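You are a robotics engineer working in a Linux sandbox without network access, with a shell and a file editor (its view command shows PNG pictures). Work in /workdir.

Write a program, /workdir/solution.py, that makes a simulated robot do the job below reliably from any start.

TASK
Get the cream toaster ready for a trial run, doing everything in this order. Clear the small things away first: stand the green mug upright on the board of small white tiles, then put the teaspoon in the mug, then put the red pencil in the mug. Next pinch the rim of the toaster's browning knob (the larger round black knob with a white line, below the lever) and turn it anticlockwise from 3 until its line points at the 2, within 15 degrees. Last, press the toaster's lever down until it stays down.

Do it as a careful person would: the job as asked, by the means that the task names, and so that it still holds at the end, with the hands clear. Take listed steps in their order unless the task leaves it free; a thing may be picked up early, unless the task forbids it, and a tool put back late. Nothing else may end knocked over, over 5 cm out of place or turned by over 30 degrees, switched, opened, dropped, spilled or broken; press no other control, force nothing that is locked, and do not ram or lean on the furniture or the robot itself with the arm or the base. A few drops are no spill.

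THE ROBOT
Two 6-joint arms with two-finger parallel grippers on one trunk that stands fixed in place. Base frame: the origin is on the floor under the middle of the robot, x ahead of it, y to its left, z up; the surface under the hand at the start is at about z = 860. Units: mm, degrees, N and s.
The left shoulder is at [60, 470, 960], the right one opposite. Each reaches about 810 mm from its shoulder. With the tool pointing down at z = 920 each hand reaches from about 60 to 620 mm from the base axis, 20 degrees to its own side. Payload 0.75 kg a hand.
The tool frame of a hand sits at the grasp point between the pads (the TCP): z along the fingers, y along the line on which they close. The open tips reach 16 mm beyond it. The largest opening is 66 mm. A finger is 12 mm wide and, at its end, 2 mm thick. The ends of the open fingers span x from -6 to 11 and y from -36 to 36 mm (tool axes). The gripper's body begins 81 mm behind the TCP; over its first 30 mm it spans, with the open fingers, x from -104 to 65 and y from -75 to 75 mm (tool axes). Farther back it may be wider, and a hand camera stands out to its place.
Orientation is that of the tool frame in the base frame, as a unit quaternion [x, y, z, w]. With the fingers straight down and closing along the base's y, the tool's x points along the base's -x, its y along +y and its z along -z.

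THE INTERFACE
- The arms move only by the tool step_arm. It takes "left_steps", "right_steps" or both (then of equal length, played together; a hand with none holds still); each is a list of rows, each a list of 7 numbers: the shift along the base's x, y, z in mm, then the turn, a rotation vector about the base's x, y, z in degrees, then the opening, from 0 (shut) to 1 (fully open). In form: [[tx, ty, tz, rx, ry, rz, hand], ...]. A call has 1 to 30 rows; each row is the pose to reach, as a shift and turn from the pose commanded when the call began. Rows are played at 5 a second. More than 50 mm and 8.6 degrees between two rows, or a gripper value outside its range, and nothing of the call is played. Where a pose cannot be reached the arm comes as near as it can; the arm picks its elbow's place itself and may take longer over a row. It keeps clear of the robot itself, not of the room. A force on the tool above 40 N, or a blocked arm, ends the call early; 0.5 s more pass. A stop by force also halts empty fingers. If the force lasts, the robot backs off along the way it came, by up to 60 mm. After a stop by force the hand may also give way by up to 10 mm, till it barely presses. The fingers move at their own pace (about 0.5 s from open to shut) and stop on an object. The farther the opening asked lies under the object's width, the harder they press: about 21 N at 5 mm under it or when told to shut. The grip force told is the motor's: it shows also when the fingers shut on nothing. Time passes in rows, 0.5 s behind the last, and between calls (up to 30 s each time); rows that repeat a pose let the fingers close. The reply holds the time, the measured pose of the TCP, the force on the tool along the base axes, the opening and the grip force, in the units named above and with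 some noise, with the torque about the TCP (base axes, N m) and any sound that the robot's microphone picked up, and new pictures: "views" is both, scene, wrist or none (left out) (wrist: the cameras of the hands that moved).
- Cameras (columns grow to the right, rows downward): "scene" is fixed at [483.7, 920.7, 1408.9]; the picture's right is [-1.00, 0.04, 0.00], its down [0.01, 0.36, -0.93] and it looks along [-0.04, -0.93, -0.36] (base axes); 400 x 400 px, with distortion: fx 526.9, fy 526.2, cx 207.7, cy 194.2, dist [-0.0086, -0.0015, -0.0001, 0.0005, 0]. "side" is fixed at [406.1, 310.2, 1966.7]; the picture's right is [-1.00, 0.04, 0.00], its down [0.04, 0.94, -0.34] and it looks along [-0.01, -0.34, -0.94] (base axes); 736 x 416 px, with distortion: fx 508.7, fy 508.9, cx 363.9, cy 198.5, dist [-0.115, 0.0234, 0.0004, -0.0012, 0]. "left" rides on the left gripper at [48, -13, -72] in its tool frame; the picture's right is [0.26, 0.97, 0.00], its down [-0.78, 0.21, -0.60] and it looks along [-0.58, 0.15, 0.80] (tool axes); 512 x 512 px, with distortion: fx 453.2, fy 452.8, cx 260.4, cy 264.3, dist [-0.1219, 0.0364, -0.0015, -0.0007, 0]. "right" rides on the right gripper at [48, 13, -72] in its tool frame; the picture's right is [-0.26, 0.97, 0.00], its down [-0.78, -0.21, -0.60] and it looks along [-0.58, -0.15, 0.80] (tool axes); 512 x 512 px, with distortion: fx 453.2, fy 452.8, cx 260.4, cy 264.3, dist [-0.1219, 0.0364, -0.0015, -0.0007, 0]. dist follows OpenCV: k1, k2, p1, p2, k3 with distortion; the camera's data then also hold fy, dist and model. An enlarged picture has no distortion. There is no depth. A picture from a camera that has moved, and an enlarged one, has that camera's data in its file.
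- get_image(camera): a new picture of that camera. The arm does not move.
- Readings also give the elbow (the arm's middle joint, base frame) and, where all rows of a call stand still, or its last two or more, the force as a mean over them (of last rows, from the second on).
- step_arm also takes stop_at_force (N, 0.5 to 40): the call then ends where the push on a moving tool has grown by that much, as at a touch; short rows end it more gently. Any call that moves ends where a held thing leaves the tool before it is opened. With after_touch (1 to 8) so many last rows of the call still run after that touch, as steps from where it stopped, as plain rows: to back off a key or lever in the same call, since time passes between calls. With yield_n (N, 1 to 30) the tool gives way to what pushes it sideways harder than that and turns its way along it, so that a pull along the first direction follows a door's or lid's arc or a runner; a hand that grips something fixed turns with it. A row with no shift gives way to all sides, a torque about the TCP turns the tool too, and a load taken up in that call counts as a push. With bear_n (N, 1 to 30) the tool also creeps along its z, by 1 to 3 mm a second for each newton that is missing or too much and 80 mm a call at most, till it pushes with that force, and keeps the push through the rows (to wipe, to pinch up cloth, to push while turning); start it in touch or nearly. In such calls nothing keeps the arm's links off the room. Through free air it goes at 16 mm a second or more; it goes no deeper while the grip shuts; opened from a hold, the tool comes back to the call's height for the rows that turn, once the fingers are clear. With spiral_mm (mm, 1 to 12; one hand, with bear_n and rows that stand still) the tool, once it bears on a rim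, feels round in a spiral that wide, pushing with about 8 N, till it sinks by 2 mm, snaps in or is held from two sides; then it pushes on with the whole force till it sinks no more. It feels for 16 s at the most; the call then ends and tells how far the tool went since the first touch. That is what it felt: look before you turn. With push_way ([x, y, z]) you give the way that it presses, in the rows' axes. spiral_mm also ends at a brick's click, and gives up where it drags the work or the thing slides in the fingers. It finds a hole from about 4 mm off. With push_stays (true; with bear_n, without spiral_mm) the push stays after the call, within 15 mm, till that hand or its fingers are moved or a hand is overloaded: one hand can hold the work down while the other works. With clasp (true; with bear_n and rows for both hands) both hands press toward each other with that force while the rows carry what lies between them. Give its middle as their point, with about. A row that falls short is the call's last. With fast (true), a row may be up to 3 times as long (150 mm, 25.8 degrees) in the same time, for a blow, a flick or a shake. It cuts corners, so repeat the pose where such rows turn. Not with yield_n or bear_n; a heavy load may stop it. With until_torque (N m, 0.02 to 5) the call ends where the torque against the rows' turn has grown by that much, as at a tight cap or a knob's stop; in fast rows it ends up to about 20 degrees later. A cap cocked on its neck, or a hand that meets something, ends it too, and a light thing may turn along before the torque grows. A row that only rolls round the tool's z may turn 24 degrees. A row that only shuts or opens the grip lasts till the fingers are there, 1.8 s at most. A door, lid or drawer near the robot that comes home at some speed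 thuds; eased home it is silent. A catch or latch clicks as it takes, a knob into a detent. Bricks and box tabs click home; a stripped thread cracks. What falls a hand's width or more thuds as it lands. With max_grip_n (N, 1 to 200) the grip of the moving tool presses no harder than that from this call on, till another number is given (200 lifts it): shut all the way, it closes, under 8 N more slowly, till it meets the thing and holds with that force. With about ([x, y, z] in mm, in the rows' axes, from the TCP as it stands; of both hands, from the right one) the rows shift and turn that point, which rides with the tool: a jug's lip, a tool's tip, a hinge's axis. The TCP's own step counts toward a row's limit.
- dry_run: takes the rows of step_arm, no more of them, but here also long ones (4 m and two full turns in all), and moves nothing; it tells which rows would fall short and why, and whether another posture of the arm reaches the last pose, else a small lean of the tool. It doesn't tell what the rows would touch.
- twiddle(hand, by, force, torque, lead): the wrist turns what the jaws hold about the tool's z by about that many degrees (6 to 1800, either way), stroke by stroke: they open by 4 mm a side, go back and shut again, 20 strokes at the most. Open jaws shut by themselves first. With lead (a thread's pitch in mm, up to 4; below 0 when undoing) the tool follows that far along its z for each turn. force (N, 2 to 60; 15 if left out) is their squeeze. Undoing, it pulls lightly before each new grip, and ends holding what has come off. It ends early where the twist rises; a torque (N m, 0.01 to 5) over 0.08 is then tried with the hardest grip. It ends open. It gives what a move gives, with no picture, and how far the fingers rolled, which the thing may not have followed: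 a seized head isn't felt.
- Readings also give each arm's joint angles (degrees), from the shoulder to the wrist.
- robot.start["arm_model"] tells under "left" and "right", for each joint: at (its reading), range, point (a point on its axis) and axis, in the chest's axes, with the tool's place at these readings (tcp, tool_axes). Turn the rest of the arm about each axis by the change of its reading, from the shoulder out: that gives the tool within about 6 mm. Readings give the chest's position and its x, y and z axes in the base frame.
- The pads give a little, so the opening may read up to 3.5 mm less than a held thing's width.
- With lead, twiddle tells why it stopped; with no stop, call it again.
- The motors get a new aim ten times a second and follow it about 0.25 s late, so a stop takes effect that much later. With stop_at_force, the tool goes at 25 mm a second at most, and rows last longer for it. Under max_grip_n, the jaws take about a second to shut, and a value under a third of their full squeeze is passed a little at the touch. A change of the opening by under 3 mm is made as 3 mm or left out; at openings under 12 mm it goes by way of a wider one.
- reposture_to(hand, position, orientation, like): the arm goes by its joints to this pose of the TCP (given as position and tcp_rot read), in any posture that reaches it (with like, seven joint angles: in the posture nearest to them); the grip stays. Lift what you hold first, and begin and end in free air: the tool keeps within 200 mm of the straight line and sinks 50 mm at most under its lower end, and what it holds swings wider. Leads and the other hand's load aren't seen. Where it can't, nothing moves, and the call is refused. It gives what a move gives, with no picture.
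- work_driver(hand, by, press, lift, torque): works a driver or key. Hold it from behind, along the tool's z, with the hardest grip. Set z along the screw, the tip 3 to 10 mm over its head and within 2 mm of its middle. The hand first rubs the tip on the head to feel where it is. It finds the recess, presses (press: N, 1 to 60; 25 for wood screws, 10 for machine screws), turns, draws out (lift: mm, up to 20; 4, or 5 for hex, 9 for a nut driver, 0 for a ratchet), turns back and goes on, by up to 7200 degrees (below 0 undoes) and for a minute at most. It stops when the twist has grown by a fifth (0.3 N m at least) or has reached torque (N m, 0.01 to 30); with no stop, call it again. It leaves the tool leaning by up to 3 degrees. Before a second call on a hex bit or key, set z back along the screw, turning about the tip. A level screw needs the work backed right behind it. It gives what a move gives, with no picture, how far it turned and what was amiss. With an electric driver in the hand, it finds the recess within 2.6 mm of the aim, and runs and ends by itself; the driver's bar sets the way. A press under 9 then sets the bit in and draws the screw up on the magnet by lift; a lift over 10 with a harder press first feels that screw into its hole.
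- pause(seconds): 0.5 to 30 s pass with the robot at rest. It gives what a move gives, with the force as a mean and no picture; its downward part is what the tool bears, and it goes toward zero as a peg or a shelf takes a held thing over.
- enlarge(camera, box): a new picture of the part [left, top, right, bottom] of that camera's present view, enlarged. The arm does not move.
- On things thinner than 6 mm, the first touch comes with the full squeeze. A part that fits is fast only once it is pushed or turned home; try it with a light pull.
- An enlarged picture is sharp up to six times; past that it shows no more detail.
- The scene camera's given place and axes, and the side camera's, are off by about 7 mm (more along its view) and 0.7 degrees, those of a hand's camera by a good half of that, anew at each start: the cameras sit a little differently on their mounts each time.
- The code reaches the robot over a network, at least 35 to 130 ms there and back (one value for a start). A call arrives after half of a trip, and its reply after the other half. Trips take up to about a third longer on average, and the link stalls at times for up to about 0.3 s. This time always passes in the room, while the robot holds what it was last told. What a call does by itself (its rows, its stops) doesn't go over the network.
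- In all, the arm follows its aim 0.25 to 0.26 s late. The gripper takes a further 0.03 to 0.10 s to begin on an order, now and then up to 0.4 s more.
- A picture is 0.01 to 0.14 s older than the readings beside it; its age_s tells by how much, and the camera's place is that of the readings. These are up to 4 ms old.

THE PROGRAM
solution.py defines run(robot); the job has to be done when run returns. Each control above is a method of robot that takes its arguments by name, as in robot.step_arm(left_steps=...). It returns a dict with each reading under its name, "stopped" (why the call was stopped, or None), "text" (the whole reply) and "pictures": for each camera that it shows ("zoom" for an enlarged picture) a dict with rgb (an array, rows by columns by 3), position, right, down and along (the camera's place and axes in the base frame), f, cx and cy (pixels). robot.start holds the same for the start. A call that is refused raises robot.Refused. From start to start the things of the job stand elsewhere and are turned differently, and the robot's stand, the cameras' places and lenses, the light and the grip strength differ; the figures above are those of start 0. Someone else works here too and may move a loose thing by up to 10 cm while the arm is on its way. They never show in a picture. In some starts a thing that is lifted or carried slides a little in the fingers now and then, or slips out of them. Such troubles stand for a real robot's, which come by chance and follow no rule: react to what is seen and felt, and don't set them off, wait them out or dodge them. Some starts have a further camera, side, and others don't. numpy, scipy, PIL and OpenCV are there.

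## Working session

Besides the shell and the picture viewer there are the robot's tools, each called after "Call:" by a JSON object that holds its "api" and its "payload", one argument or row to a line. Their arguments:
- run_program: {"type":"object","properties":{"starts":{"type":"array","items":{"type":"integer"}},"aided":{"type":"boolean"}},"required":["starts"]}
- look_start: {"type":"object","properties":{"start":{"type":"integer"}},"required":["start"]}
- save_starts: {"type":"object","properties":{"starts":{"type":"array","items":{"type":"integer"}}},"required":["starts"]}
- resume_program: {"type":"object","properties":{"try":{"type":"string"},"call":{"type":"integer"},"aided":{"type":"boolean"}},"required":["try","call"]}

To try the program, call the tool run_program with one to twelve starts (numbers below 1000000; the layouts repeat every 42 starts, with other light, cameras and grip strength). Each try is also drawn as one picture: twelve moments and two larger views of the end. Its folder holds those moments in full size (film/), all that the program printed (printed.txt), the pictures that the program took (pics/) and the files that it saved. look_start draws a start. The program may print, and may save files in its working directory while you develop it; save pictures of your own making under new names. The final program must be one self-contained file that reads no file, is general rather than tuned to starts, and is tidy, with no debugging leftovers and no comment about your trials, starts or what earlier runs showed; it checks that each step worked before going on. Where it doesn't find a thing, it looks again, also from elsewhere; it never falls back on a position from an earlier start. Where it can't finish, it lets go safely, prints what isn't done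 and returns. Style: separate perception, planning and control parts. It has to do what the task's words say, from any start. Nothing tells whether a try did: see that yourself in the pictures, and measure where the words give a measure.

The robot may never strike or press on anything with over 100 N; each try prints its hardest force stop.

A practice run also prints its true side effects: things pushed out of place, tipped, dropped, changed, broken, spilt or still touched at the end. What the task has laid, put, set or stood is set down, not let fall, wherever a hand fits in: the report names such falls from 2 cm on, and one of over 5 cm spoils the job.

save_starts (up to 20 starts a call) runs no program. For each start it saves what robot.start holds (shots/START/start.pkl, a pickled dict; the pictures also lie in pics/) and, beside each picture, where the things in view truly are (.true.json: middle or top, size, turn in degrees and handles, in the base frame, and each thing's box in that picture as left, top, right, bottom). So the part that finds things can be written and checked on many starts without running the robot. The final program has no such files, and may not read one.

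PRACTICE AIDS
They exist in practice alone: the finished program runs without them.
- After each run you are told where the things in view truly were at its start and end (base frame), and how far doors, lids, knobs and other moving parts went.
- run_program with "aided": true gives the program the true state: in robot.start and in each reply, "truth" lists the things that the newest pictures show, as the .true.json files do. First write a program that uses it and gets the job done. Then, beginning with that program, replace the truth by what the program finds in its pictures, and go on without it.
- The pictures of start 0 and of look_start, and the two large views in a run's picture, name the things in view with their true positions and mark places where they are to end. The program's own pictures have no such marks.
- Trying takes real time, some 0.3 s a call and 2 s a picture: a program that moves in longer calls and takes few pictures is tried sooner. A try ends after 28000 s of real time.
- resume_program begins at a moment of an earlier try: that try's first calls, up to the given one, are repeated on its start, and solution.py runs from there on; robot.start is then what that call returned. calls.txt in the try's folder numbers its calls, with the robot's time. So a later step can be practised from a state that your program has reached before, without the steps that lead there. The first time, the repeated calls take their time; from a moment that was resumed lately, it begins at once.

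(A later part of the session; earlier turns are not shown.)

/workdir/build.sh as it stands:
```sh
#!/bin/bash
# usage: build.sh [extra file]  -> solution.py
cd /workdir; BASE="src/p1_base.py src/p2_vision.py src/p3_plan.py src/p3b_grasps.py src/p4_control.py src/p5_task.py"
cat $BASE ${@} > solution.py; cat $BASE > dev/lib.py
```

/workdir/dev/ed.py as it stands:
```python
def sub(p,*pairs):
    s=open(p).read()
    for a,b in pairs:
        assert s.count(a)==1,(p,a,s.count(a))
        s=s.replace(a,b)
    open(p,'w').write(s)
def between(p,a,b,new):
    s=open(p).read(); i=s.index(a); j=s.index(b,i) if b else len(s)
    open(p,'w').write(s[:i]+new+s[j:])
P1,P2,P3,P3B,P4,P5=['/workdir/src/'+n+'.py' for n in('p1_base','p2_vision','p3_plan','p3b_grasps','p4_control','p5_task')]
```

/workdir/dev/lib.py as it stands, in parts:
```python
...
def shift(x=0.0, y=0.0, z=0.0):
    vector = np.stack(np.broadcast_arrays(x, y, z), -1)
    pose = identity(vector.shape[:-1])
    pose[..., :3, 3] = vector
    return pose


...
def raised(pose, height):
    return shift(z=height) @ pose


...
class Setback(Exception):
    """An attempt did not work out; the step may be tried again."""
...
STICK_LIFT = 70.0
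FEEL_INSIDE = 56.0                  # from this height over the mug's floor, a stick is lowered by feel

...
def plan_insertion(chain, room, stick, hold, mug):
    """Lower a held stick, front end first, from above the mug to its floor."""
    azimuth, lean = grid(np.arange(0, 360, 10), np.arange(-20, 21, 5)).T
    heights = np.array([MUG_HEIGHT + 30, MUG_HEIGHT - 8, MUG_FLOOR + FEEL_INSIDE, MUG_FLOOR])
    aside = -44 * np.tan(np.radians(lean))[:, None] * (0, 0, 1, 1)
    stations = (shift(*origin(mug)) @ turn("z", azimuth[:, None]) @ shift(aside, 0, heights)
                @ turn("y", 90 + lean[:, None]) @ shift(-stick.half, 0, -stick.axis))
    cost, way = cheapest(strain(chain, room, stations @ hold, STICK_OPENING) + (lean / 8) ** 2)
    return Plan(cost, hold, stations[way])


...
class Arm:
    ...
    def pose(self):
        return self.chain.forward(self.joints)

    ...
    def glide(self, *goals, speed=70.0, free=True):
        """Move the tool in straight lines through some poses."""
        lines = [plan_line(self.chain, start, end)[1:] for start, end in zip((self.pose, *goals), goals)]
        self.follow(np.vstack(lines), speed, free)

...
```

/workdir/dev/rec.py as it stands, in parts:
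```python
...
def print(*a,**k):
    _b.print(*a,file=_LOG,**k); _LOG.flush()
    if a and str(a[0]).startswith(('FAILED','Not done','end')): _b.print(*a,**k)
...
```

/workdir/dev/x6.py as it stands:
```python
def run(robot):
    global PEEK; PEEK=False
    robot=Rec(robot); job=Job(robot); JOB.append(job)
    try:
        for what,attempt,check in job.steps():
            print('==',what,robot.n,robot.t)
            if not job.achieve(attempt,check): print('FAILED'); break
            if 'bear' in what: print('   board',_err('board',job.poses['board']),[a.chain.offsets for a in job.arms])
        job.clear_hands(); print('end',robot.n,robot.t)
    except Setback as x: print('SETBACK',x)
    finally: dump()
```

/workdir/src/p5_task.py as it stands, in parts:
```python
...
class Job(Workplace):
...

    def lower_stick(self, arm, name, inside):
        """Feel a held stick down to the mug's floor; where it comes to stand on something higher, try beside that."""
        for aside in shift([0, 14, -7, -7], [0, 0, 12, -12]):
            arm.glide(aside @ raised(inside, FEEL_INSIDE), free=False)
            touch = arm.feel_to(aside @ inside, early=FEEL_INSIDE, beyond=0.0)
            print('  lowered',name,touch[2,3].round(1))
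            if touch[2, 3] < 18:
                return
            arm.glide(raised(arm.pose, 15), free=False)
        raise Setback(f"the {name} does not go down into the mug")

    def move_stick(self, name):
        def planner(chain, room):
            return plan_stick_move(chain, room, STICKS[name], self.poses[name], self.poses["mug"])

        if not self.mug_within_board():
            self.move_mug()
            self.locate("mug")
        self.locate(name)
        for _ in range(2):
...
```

```bash
cd /workdir && sed -n '/putting the pencil/,$p' runs/036_start96/log.txt | cut -c1-200 | head -24; echo ------; sed -n '/putting the teasp/,/turning/p' runs/039_start109/log.txt | cut -c1-160; echo -----; sed -n '/putting the pencil/,/turning/p' runs/039_start114/log.txt | cut -c1-160; echo ----; head -40 runs/039_start115/log.txt | cut -c1-200
```

```text
== putting the pencil in the mug 80 182.0
   see hint pencil v0s 0.48 d1030 el31 [ -1.7 -12.8   0.   -0.5]
   see pencil v19l 0.94 d272 el82 [-0.5 -8.7  0.  -0.1]
  plan shift the pencil right 83 tilt 31 lean 0 [ 43.  34.  80.  18.  38. -53.]
  plan shift the pencil right 83 tilt 31 lean 0 [ 43.  34.  80.  18.  38. -53.]
    feel 3.0 0.1 -0.5
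    feel 7.0 0.1 -0.4
    eased -0.9 [-5.4, -5.1, 2.8]
   MOVED pencil [475.0, -4.0, 864.0] [482.0, -3.0, 864.0] calls 98 99 tilt 72 hands [243.1, 607.1, 1182.5] [463.3, -31.0, 883.8]
  width 0.0
Setback: the fingers did not get hold of the pencil.
   MOVED pencil [482.0, -3.0, 864.0] [495.0, -5.0, 864.0] calls 99 100 tilt 93 hands [243.1, 607.0, 1182.5] [463.3, -31.4, 882.3]
   see pencil v22r 0.87 d274 el76 [-2.5 -8.1  0.   0.1]
  plan shift the pencil right 86 tilt 28 lean 0 [ 46.  37.  73.  -4.  42. -39.]
  plan shift the pencil right 86 tilt 28 lean 0 [ 46.  37.  73.  -4.  42. -39.]
    feel 3.0 2.8 -1.1
    feel 7.0 0.1 -0.9
    eased -0.9 [-0.5, 0.1, 4.5]
  width 0.0
Setback: the fingers did not get hold of the pencil.
   MOVED pencil [496.0, -5.0, 864.0] [483.0, -4.0, 864.0] calls 116 117 tilt 54 hands [242.1, 606.4, 1183.2] [480.2, -27.3, 885.7]
   see pencil v25r 0.96 d256 el80 [ -2.2 -10.4   0.    0.1]
  plan shift the pencil right 85 tilt 28 lean 0 [ 47.  36.  76.  -3.  41. -41.]
  plan shift the pencil right 85 tilt 28 lean 0 [ 47.  36.  76.  -3.  41. -41.]
------
== putting the teaspoon in the mug 58 145.9
   see hint spoon v0s 0.22 d1171 el25 [ -7.7  -7.4   0.  -18.2]
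   see hint spoon v15s 0.23 d1307 el23 [-102.5 -138.7    0.   122.8]
   see hint spoon v16l 0.82 d383 el71 [ 2.9 -3.3  0.   0.7]
   see spoon v17l 0.85 d248 el80 [ 2.1 -2.8  0.   0.8]
  plan put the spoon in the mug right 29 tilt 20 lean 0 [  34.   35.   76.   20.   74. -107.]
    feel 3.0 2.1 0.3
    feel 7.0 -0.1 0.2
    eased 0.2 [-7.4, -6.9, 5.0]
  width 8.3
   see confirm mug v19s 0.71 d930 el31 [ 2.5 -3.1  0.  -0.1]
    feel -52.0 -2.4 -55.6
    feel -48.0 7.4 -48.2
    feel -44.0 -0.7 -48.9
    eased -53.9 [0.5, 0.8, -6.2]
  lowered spoon 48.9
    feel -52.0 0.1 -54.8
    feel -48.0 8.2 -46.6
    feel -44.0 4.4 -42.3
    feel -40.0 -0.2 -42.4
    feel -36.0 9.2 -33.2
    feel -32.0 1.9 -31.3
    feel -28.0 3.8 -27.5
    feel -24.0 5.5 -21.9
    feel -20.0 2.2 -19.7
    feel -16.0 5.2 -14.5
    feel -12.0 4.3 -10.3
    feel -8.0 2.8 -7.5
    feel -4.0 4.0 -3.4
    feel 0.0 4.0 0.5
    feel 4.0 0.1 0.6
    feel 8.0 0.3 0.9
    eased -0.5 [0.6, 0.0, -7.4]
  lowered spoon -0.9
   see mug v20r 0.71 d338 el62 [ 0.7 -2.   0.   0.7]
  inside spoon 0.56 True
== putting the pencil in the mug 112 237.5
   see hint pencil v0s 0.21 d1246 el24 [8.4 3.1 0.  1.4]
   see pencil v21r 0.96 d274 el76 [ 5.5 -0.9  0.  -0.2]
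  plan put the pencil in the mug right 42 tilt 20 lean 0 [ 57.  10. 116. -25.  48.  83.]
    feel 3.0 3.0 0.3
    feel 7.0 0.1 0.4
    eased 0.3 [-2.4, -3.0, 6.8]
  width 6.1
   see confirm mug v23s 0.70 d930 el31 [ 2.4 -3.1  0.  -0.1]
    feel -52.0 3.9 -53.2
    feel -48.0 3.2 -49.9
    feel -44.0 -0.7 -50.7
    eased -48.9 [-0.3, -2.2, -5.4]
  lowered pencil 50.7
   MOVED spoon [374.0, 164.0, 959.0] [389.0, 170.0, 958.0] calls 138 139 tilt 90 hands [245.5, 605.6, 1189.2] [376.6, 147.7, 1091.4]
    feel -52.0 4.4 -56.6
    feel -48.0 3.4 -53.1
    feel -44.0 5.5 -47.6
    feel -40.0 2.6 -45.1
    feel -36.0 4.9 -40.2
    feel -32.0 2.5 -37.7
    feel -28.0 0.1 -37.6
    eased -37.8 [-8.2, -12.6, -3.0]
  lowered pencil 37.6
   MOVED spoon [389.0, 173.0, 958.0] [367.0, 192.0, 955.0] calls 148 149 tilt 73 hands [245.5, 605.6, 1189.2] [375.5, 149.5, 1086.2]
    feel -52.0 2.9 -54.3
    feel -48.0 3.3 -51.1
    feel -44.0 4.0 -47.1
    feel -40.0 1.9 -45.2
    eased -45.6 [-8.9, -14.9, -3.0]
  lowered pencil 45.2
    feel -52.0 7.6 -49.7
    feel -48.0 -0.7 -50.4
    feel -44.0 3.4 -47.1
    feel -40.0 3.1 -44.0
    feel -36.0 5.0 -39.0
    feel -32.0 2.5 -36.5
    feel -28.0 5.1 -31.4
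    feel -24.0 4.2 -27.2
    feel -20.0 3.7 -23.5
    feel -16.0 4.4 -19.1
    feel -12.0 3.2 -15.9
    feel -8.0 4.0 -11.9
    feel -4.0 5.1 -6.8
    feel 0.0 3.6 -3.3
    feel 4.0 4.2 0.9
    feel 8.0 4.0 5.0
    feel 12.0 0.5 5.5
    eased 3.1 [-9.6, -15.3, 0.9]
  lowered pencil -5.5
   see mug v24r 0.72 d291 el54 [ 0.6 -2.4  0.   0.3]
  inside pencil 0.53 True
== turning the knob to 2 182 324.2
-----
== putting the pencil in the mug 203 432.5
   see hint pencil v0s 0.78 d769 el42 [-16.2  12.6   0.    0.5]
   see pencil v50l 0.95 d273 el75 [-3.   4.6  0.   0.5]
  plan put the pencil in the mug left 32 tilt 20 lean 0 [65. 39. 69.  0. 53. -1.]
    feel 3.0 0.3 0.3
    feel 7.0 0.1 0.4
    eased 0.3 [1.9, -4.0, 13.4]
  width 6.1
   see confirm mug v52s 0.17 d1027 el29 [-13.4   7.4   0.  -63.4]
    feel -52.0 7.3 -48.5
    feel -48.0 0.8 -47.7
    feel -44.0 2.9 -44.8
    feel -40.0 0.4 -44.4
    feel -36.0 0.3 -44.0
    eased -46.3 [0.4, -1.1, -8.3]
  lowered pencil 44.0
    feel -52.0 5.2 -50.1
    feel -48.0 1.0 -49.1
    feel -44.0 6.6 -42.5
    feel -40.0 1.6 -41.0
    feel -36.0 1.1 -39.8
    feel -32.0 0.4 -39.4
    eased -41.9 [-0.4, -0.5, -7.9]
  lowered pencil 39.4
    feel -52.0 1.6 -53.0
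    feel -48.0 6.6 -46.4
    feel -44.0 2.0 -44.3
    feel -40.0 6.6 -37.8
    feel -36.0 1.6 -36.2
    feel -32.0 6.6 -29.6
    feel -28.0 4.4 -25.2
    feel -24.0 0.3 -24.9
    feel -20.0 7.6 -17.3
    feel -16.0 0.8 -16.5
    feel -12.0 6.8 -9.7
    feel -8.0 1.2 -8.4
    feel -4.0 5.8 -2.6
    feel 0.0 0.5 -2.1
    feel 4.0 0.2 -1.9
    eased -4.6 [1.3, -1.1, -8.1]
  lowered pencil 1.9
   see mug v53l 0.63 d288 el70 [-4.1  1.3  0.   2.8]
  inside pencil 1.0 True
== turning the knob to 2 262 512.9
----
== getting the bearings 0 0
   see hint board v0s 0.77 d1682 el31 [ -8.7 -13.6   0.   -0.3]
  misfits [0.6 1.1 1.2 1.  0.9 3.1 2.1 1.4 1.8 0.6]
   board [ 3.9 -1.5  0.  -0.4] [array([ 1.7,  0.4, -0.3, -3.9, -1.6,  1.6]), array([ 0.4,  0.6,  0.2, -2.8,  0.2, -4.7])]
== finding the toaster 28 85.1
   see hint toaster v0s 0.85 d1980 el26 [ 1.6  1.7  0.  -0.3]
   see toaster v11r 0.70 d372 el53 [-3.8 -6.2  0.  -0.5]
== standing the mug on the tile board 30 91.0
   see hint mug v0s 0.60 d1807 el29 [ 5.9  0.6  0.  10.3]
   see mug v12r 1.02 d312 el65 [ 1.2 -4.6  0.  -0.2]
  plan carry the mug left 50 tilt 48 lean 0 [ 39.  41.  61.  26.  35. -35.]
   see rim mug v13l 0.71 d199 el51 [ 4.3 -3.2  0.  -0.2]
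  width 6.4
   !! call 41 step_arm stopped in row 8 (left hand): the held thing left the tool; the commanded p []
   SLIP mug [556.5, 33.6, 1019.0] [('mug', [585.0, 28.0, 907.0], 0), ('teaspoon', [363.0, -54.0, 867.0], 0), ('pencil', [370.0, -306.0, 864.0], 0)]
Setback: the left arm reports: stopped in row 8 (left hand): the held thing left the tool; the commanded pose is now the measured one.
   see mug v14l 0.80 d318 el64 [ 3.6 -1.   0.  -1.3]
   see mug v15l 0.81 d342 el64 [ 3.5 -0.9  0.   0.9]
  plan carry the mug left 49 tilt 48 lean 0 [ 38.  40.  61.  34.  39. -47.]
   see rim mug v16l 0.71 d199 el51 [ 3.5 -2.4  0.   0.9]
  width 7.2
    feel -16.0 4.7 -11.4
    feel -12.0 3.1 -8.3
    feel -8.0 0.4 -8.0
    feel -4.0 5.0 -3.0
    feel 0.0 0.6 -2.4
    feel 4.0 0.3 -2.1
    eased -2.0 [2.7, 0.9, 9.6]
   see mug v17l 0.75 d343 el58 [ 5.6 -1.1  0.  -4.8]
   see mug v18l 0.62 d324 el68 [ 5.6 -1.   0.  -5.4]
== putting the teaspoon in the mug 72 170.5
   see hint spoon v0s 0.25 d1725 el31 [ 230.1  179.4    0.  -102.9]
   see hint spoon v19s 0.19 d2061 el25 [  14.1 -196.4    0.    66.8]
   see hint spoon v20l 0.57 d370 el80 [ 2.3 -1.3  0.   0.5]
   see spoon v21l 0.85 d262 el82 [ 1.3 -0.5  0.   0.7]
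  plan shift the spoon right 41 tilt 10 lean 0 [  58.   30.   82.   -8.   60. -132.]
  plan shift the spoon right 41 tilt 10 lean 0 [  58.   30.   82.   -8.   60. -132.]
    feel 3.0 1.1 1.5
    feel 7.0 0.3 1.8
    eased 1.6 [-13.1, -17.0, -0.4]
```

```bash
cd /workdir && diff <(sed -n '/def move_stick/,/def stick_in_mug/p' runs/036_start96/solution.py) <(sed -n '/def move_stick/,/def stick_in_mug/p' solution.py); head -30 runs/039_start111/log.txt | cut -c1-220
```

```text
16c16
<         above, halfway, inside = plan.stations[1:] @ plan.hold
---
>         above, entering, _, inside = plan.stations[1:] @ plan.hold
22,23c22,24
<             arm.glide(halfway, inside, speed=60.0, free=False)
<         except Blocked:
---
>             arm.glide(entering, speed=60.0, free=False)
>             self.lower_stick(arm, name, inside)
>         except Setback:
28,29c29,30
<         self.filled = 1.8 * STICKS[name].half - MUG_HEIGHT
<         arm.glide(raised(backed(inside, 50), 25))
---
>         self.contents.add(name)
>         arm.glide(raised(backed(arm.pose, 50), 25))
== getting the bearings 0 0
   see hint board v0s 0.91 d875 el30 [ 5.8  8.3  0.  -0.3]
Setback: the tile board was moved during the calibration.
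   see hint board v12s 0.91 d875 el30 [ 5.8  8.3  0.  -0.3]
  misfits [0.9 1.  1.4 1.6 0.9 1.1 2.5 1.3 2.4 1.6]
   board [3.4 5.1 0.  0. ] [array([-1.4, -0.2,  0.2,  1.5,  0.3, -2.9]), array([-3. , -1. ,  0.6, 10.1, -2.3, -1.1])]
== finding the toaster 63 182.5
   see hint toaster v12s 0.59 d1184 el23 [-57.9  10.8   0.    0. ]
   see toaster v23r 0.85 d398 el44 [5.6 8.3 0.  0.6]
== standing the mug on the tile board 65 186.8
   see hint mug v12s 0.67 d1003 el27 [3.2 4.  0.  1.4]
   see mug v24r 0.75 d333 el68 [ 1.2  9.2  0.  -1.7]
  plan carry the mug left 88 tilt 48 lean 16 [ 41.  44.  55.   4.  31. -26.]
   see rim mug v25l 0.61 d203 el48 [ 7.7  5.6  0.  -1.7]
   MOVED mug [596.0, 19.0, 907.0] [605.0, 20.0, 910.0] calls 78 79 tilt 10 hands [579.8, -13.6, 952.7] [232.1, -619.4, 1184.8]
  width 5.9
    feel -16.0 4.7 -11.9
    feel -12.0 2.7 -9.2
    feel -8.0 5.7 -3.5
    feel -4.0 1.4 -2.1
    feel 0.0 0.0 -2.1
    feel 4.0 0.5 -1.6
    eased -1.9 [-11.4, 12.5, 0.1]
   see mug v26l 0.70 d301 el65 [ 1.8  3.   0.  -1.7]
== putting the teaspoon in the mug 94 244.9
   see hint spoon v12s 0.50 d781 el36 [ -28.2  565.     0.  -159.9]
   see spoon v27l 0.20 d257 el70 [-126.4  558.9    0.    -4. ]
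   see hint spoon v28s 0.50 d781 el36 [ -28.2  565.1    0.  -159.9]
   see spoon v29l 0.15 d300 el53 [ -42.3  704.9    0.  -164.3]
   see hint spoon v30l 0.88 d376 el70 [8.1 1.7 0.  0.3]
```

```bash
cd /workdir && cat runs/037_start96/printed.txt; cat runs/037_start96/solution.py; sed -n '/putting the pencil/,$p' runs/036_start96/log.txt | cut -c1-200 | sed -n 24,62p
```

```text
[426.1, 299.3, 1075.9] 5.4 [('mug', [437.0, 315.0, 930.0], 0, 35.0), ('teaspoon', [429.0, 287.0, 951.0], 65, 106.0), ('pencil', [433.0, 308.0, 1022.0], 89, -132.0)]
[422.7, 297.2, 1044.5] 26.5 [('mug', [437.0, 315.0, 930.0], 0, 35.0), ('teaspoon', [428.0, 286.0, 952.0], 65, 105.0), ('pencil', [482.0, 388.0, 886.0], 129, -163.0)]
def run(robot):
    import cv2, numpy as np
    s=robot.start
    def show(r):
        print(r.get('left_position'),r.get('left_grip_width'),[(t['name'],t['centre'],t.get('tilt'),t.get('yaw')) for t in r['truth'] if t['name'] in('pencil','teaspoon','mug')])
    a=robot.get_image(camera='scene'); show(s); b=robot.get_image(camera='left')
    r=robot.step_arm(left_steps=[[0,0,0,0,0,0,26/66]]*3,views='both'); show(r)
    ims=[a['pictures']['scene'],b['pictures']['left'],r['pictures']['scene'],r['pictures']['left']]
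    ims=[cv2.resize(p['rgb'][...,::-1],(512,512),interpolation=cv2.INTER_CUBIC) for p in ims]
    cv2.imwrite('a.png',np.vstack([np.hstack(ims[:2]),np.hstack(ims[2:])]))
  plan shift the pencil right 85 tilt 28 lean 0 [ 47.  36.  76.  -3.  41. -41.]
    feel 3.0 0.0 -0.9
    feel 7.0 0.3 -0.6
    eased -0.6 [-7.9, -8.3, 9.5]
  width 5.4
    feel 3.0 1.4 1.8
    feel 7.0 0.1 1.9
    eased 1.7 [-15.1, -18.1, 0.8]
   see pencil v28r 0.96 d288 el79 [ 1.4 -7.5  0.  -0.8]
  plan put the pencil in the mug left 28 tilt 20 lean 0 [ 45.  24.  95.   8.  42. -20.]
    feel 3.0 3.7 0.3
    feel 7.0 0.2 0.5
    eased 0.6 [3.1, -1.3, 9.7]
   MOVED pencil [432.0, 62.0, 864.0] [427.0, 58.0, 864.0] calls 155 156 tilt 99 hands [401.7, 99.4, 876.3] [252.8, -610.6, 1187.2]
  width 5.4
   see confirm mug v30s 0.72 d771 el41 [ 4.3 -5.8  0.   0.6]
   see mug v31l 0.70 d291 el67 [ 1.5 -3.5  0.  -4.5]
  inside pencil 0.0 False
  inside pencil 0.0 False
  inside pencil 0.0 False
   see pencil v34l 0.00 d328 el56 [-216.3 -357.2    0.   -34.9]
   see hint pencil v0s 0.48 d1030 el31 [ -24.7 -396.8    0.    56.5]
   see pencil v35l 0.00 d315 el55 [-176.3 -508.5    0.   -34.9]
   see hint pencil v36s 0.73 d706 el45 [-1.7 -6.7 22.  -0.2]
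   see pencil v37l 0.96 d267 el72 [-2.8 -5.9 22.  -0.5]
  plan draw the pencil out left 96 tilt 15 lean 0 [ 4. 29. 80. 16. 70.  2.]
   MOVED pencil [498.0, 380.0, 886.0] [501.0, 403.0, 886.0] calls 183 184 tilt 10 hands [535.9, 477.6, 959.0] [251.5, -609.7, 1188.2]
   see pencil v38l 0.89 d278 el73 [ 0.7 -7.9 22.  -0.4]
   see pencil v39l 0.91 d277 el81 [-0.1 -9.8 22.  -0.3]
  plan draw the pencil out left 113 tilt 25 lean 0 [-6. 20. 98. 28. 55.  8.]
   MOVED marked panel [420.0, 596.0, 875.0] [416.0, 607.0, 875.0] calls 195 196 tilt 0 hands [472.9, 521.5, 950.7] [251.1, -609.7, 1188.3]
   see pencil v40l 0.86 d266 el79 [ 5.2 10.9 22.  -0.2]
   see pencil v41l 0.94 d265 el72 [ 0.9 -9.7 22.  -0.2]
Setback: no hand can reach to put the pencil in the mug.
   see mug v42l 0.75 d300 el68 [ 3.1 -2.5  0.  -5. ]
  inside pencil 0.0 False
  inside pencil 0.0 False
  inside pencil 0.0 False
   see pencil v45l 0.92 d314 el61 [ 1.7 -9.  22.   0. ]
```

View /workdir/runs/037_start96/a.png

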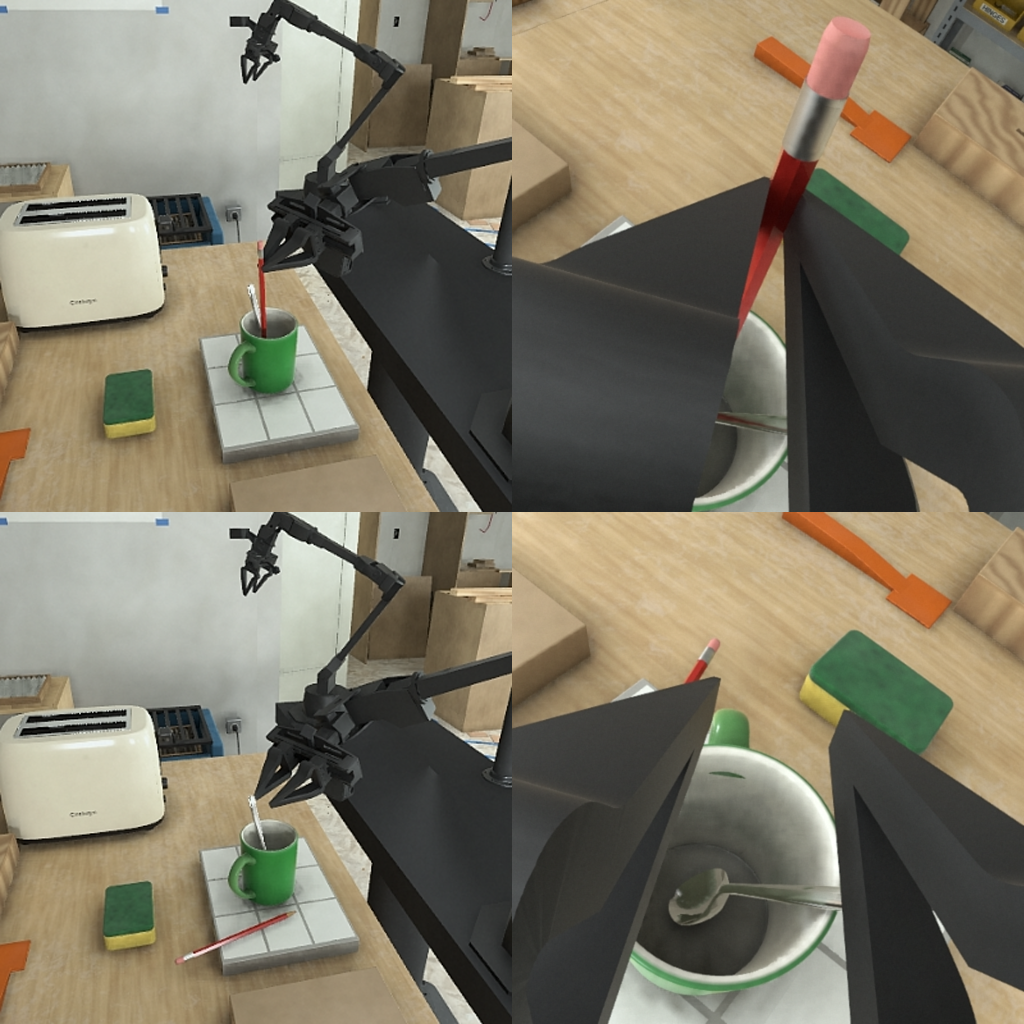

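```bash
cd /workdir/dev && cat > e70.py <<'EOF'
from ed import *
between(P5,"    def lower_stick(self","    def move_stick(self",'''    def lower_stick(self, arm, name, inside):
        """Lower a held stick to the mug's floor; where it comes to stand on something higher, try beside that."""
        for goal in shift([0, 14, -7, -7], [0, 0, 12, -12]) @ inside:
            arm.glide(raised(goal, INSIDE_MUG), goal, speed=50.0, free=False)
            print('  lowered',name,(arm.pose[2,3]-goal[2,3]).round(1))
            if arm.pose[2, 3] - goal[2, 3] < 22:
                return
            arm.glide(raised(goal, INSIDE_MUG + 10), free=False)
        raise Setback(f"the {name} does not go down into the mug")

''')
sub(P3B,("FEEL_INSIDE = 56.0                  # from this height over the mug's floor, a stick is lowered by feel","INSIDE_MUG = 56.0                   # from this height over the mug's floor, a stick goes straight down"),
 ("MUG_FLOOR + FEEL_INSIDE","MUG_FLOOR + INSIDE_MUG"))
EOF
cat ed.py; python e70.py; sed -n '/def lower_stick/,/def move_stick/p' ../src/p5_task.py; grep -n FEEL_INSIDE ../src/*.py
cd /workdir; for f in runs/0{25,26,33,36,39}_*/log.txt; do awk '/feel -16.0/&&!m{m=1} m==1&&/eased/{printf "%s ", $2; m=2}' $f; done
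```

```text
def sub(p,*pairs):
    s=open(p).read()
    for a,b in pairs:
        assert s.count(a)==1,(p,a,s.count(a))
        s=s.replace(a,b)
    open(p,'w').write(s)
def between(p,a,b,new):
    s=open(p).read(); i=s.index(a); j=s.index(b,i) if b else len(s)
    open(p,'w').write(s[:i]+new+s[j:])
P1,P2,P3,P3B,P4,P5=['/workdir/src/'+n+'.py' for n in('p1_base','p2_vision','p3_plan','p3b_grasps','p4_control','p5_task')]
    def lower_stick(self, arm, name, inside):
        """Lower a held stick to the mug's floor; where it comes to stand on something higher, try beside that."""
        for goal in shift([0, 14, -7, -7], [0, 0, 12, -12]) @ inside:
            arm.glide(raised(goal, INSIDE_MUG), goal, speed=50.0, free=False)
            print('  lowered',name,(arm.pose[2,3]-goal[2,3]).round(1))
            if arm.pose[2, 3] - goal[2, 3] < 22:
                return
            arm.glide(raised(goal, INSIDE_MUG + 10), free=False)
        raise Setback(f"the {name} does not go down into the mug")

    def move_stick(self, name):
-0.9 -3.6 -1.8 -3.1 -3.5 -2.2 -3.2 -1.2 -1.5 -0.9 1.3 -2.4 1.3 -4.9 -4.7 -0.3 -10.4 -3.0 -0.1 -10.5 0.6 -3.3 -5.5 -2.6 -9.8 -1.9 -4.5 -0.4 -4.1 -3.1 -2.0 -9.3 -6.6 0.3 -0.5 -5.0 -2.1 -3.5 -10.4 -2.2 -0.8 -4.6 -4.2 -0.7 -2.0 -7.1 -1.9 -1.4 0.5 -4.9 -2.0 -1.7 -0.6 -1.3 -2.2 
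```

```bash
cd /workdir && cp -r src dev/src_with_righting && cd dev && cat > e71.py <<'EOF'
from ed import *
between(P3B,"def plan_mug_righting","def stick_holds","")
between(P1,"# The frame of a fallen mug","class Setback","")
EOF
python e71.py; cd ..; ./build.sh dev/rec.py dev/x6.py; python -c "import solution"; rm -f log.txt
```

```text
(no output)
```

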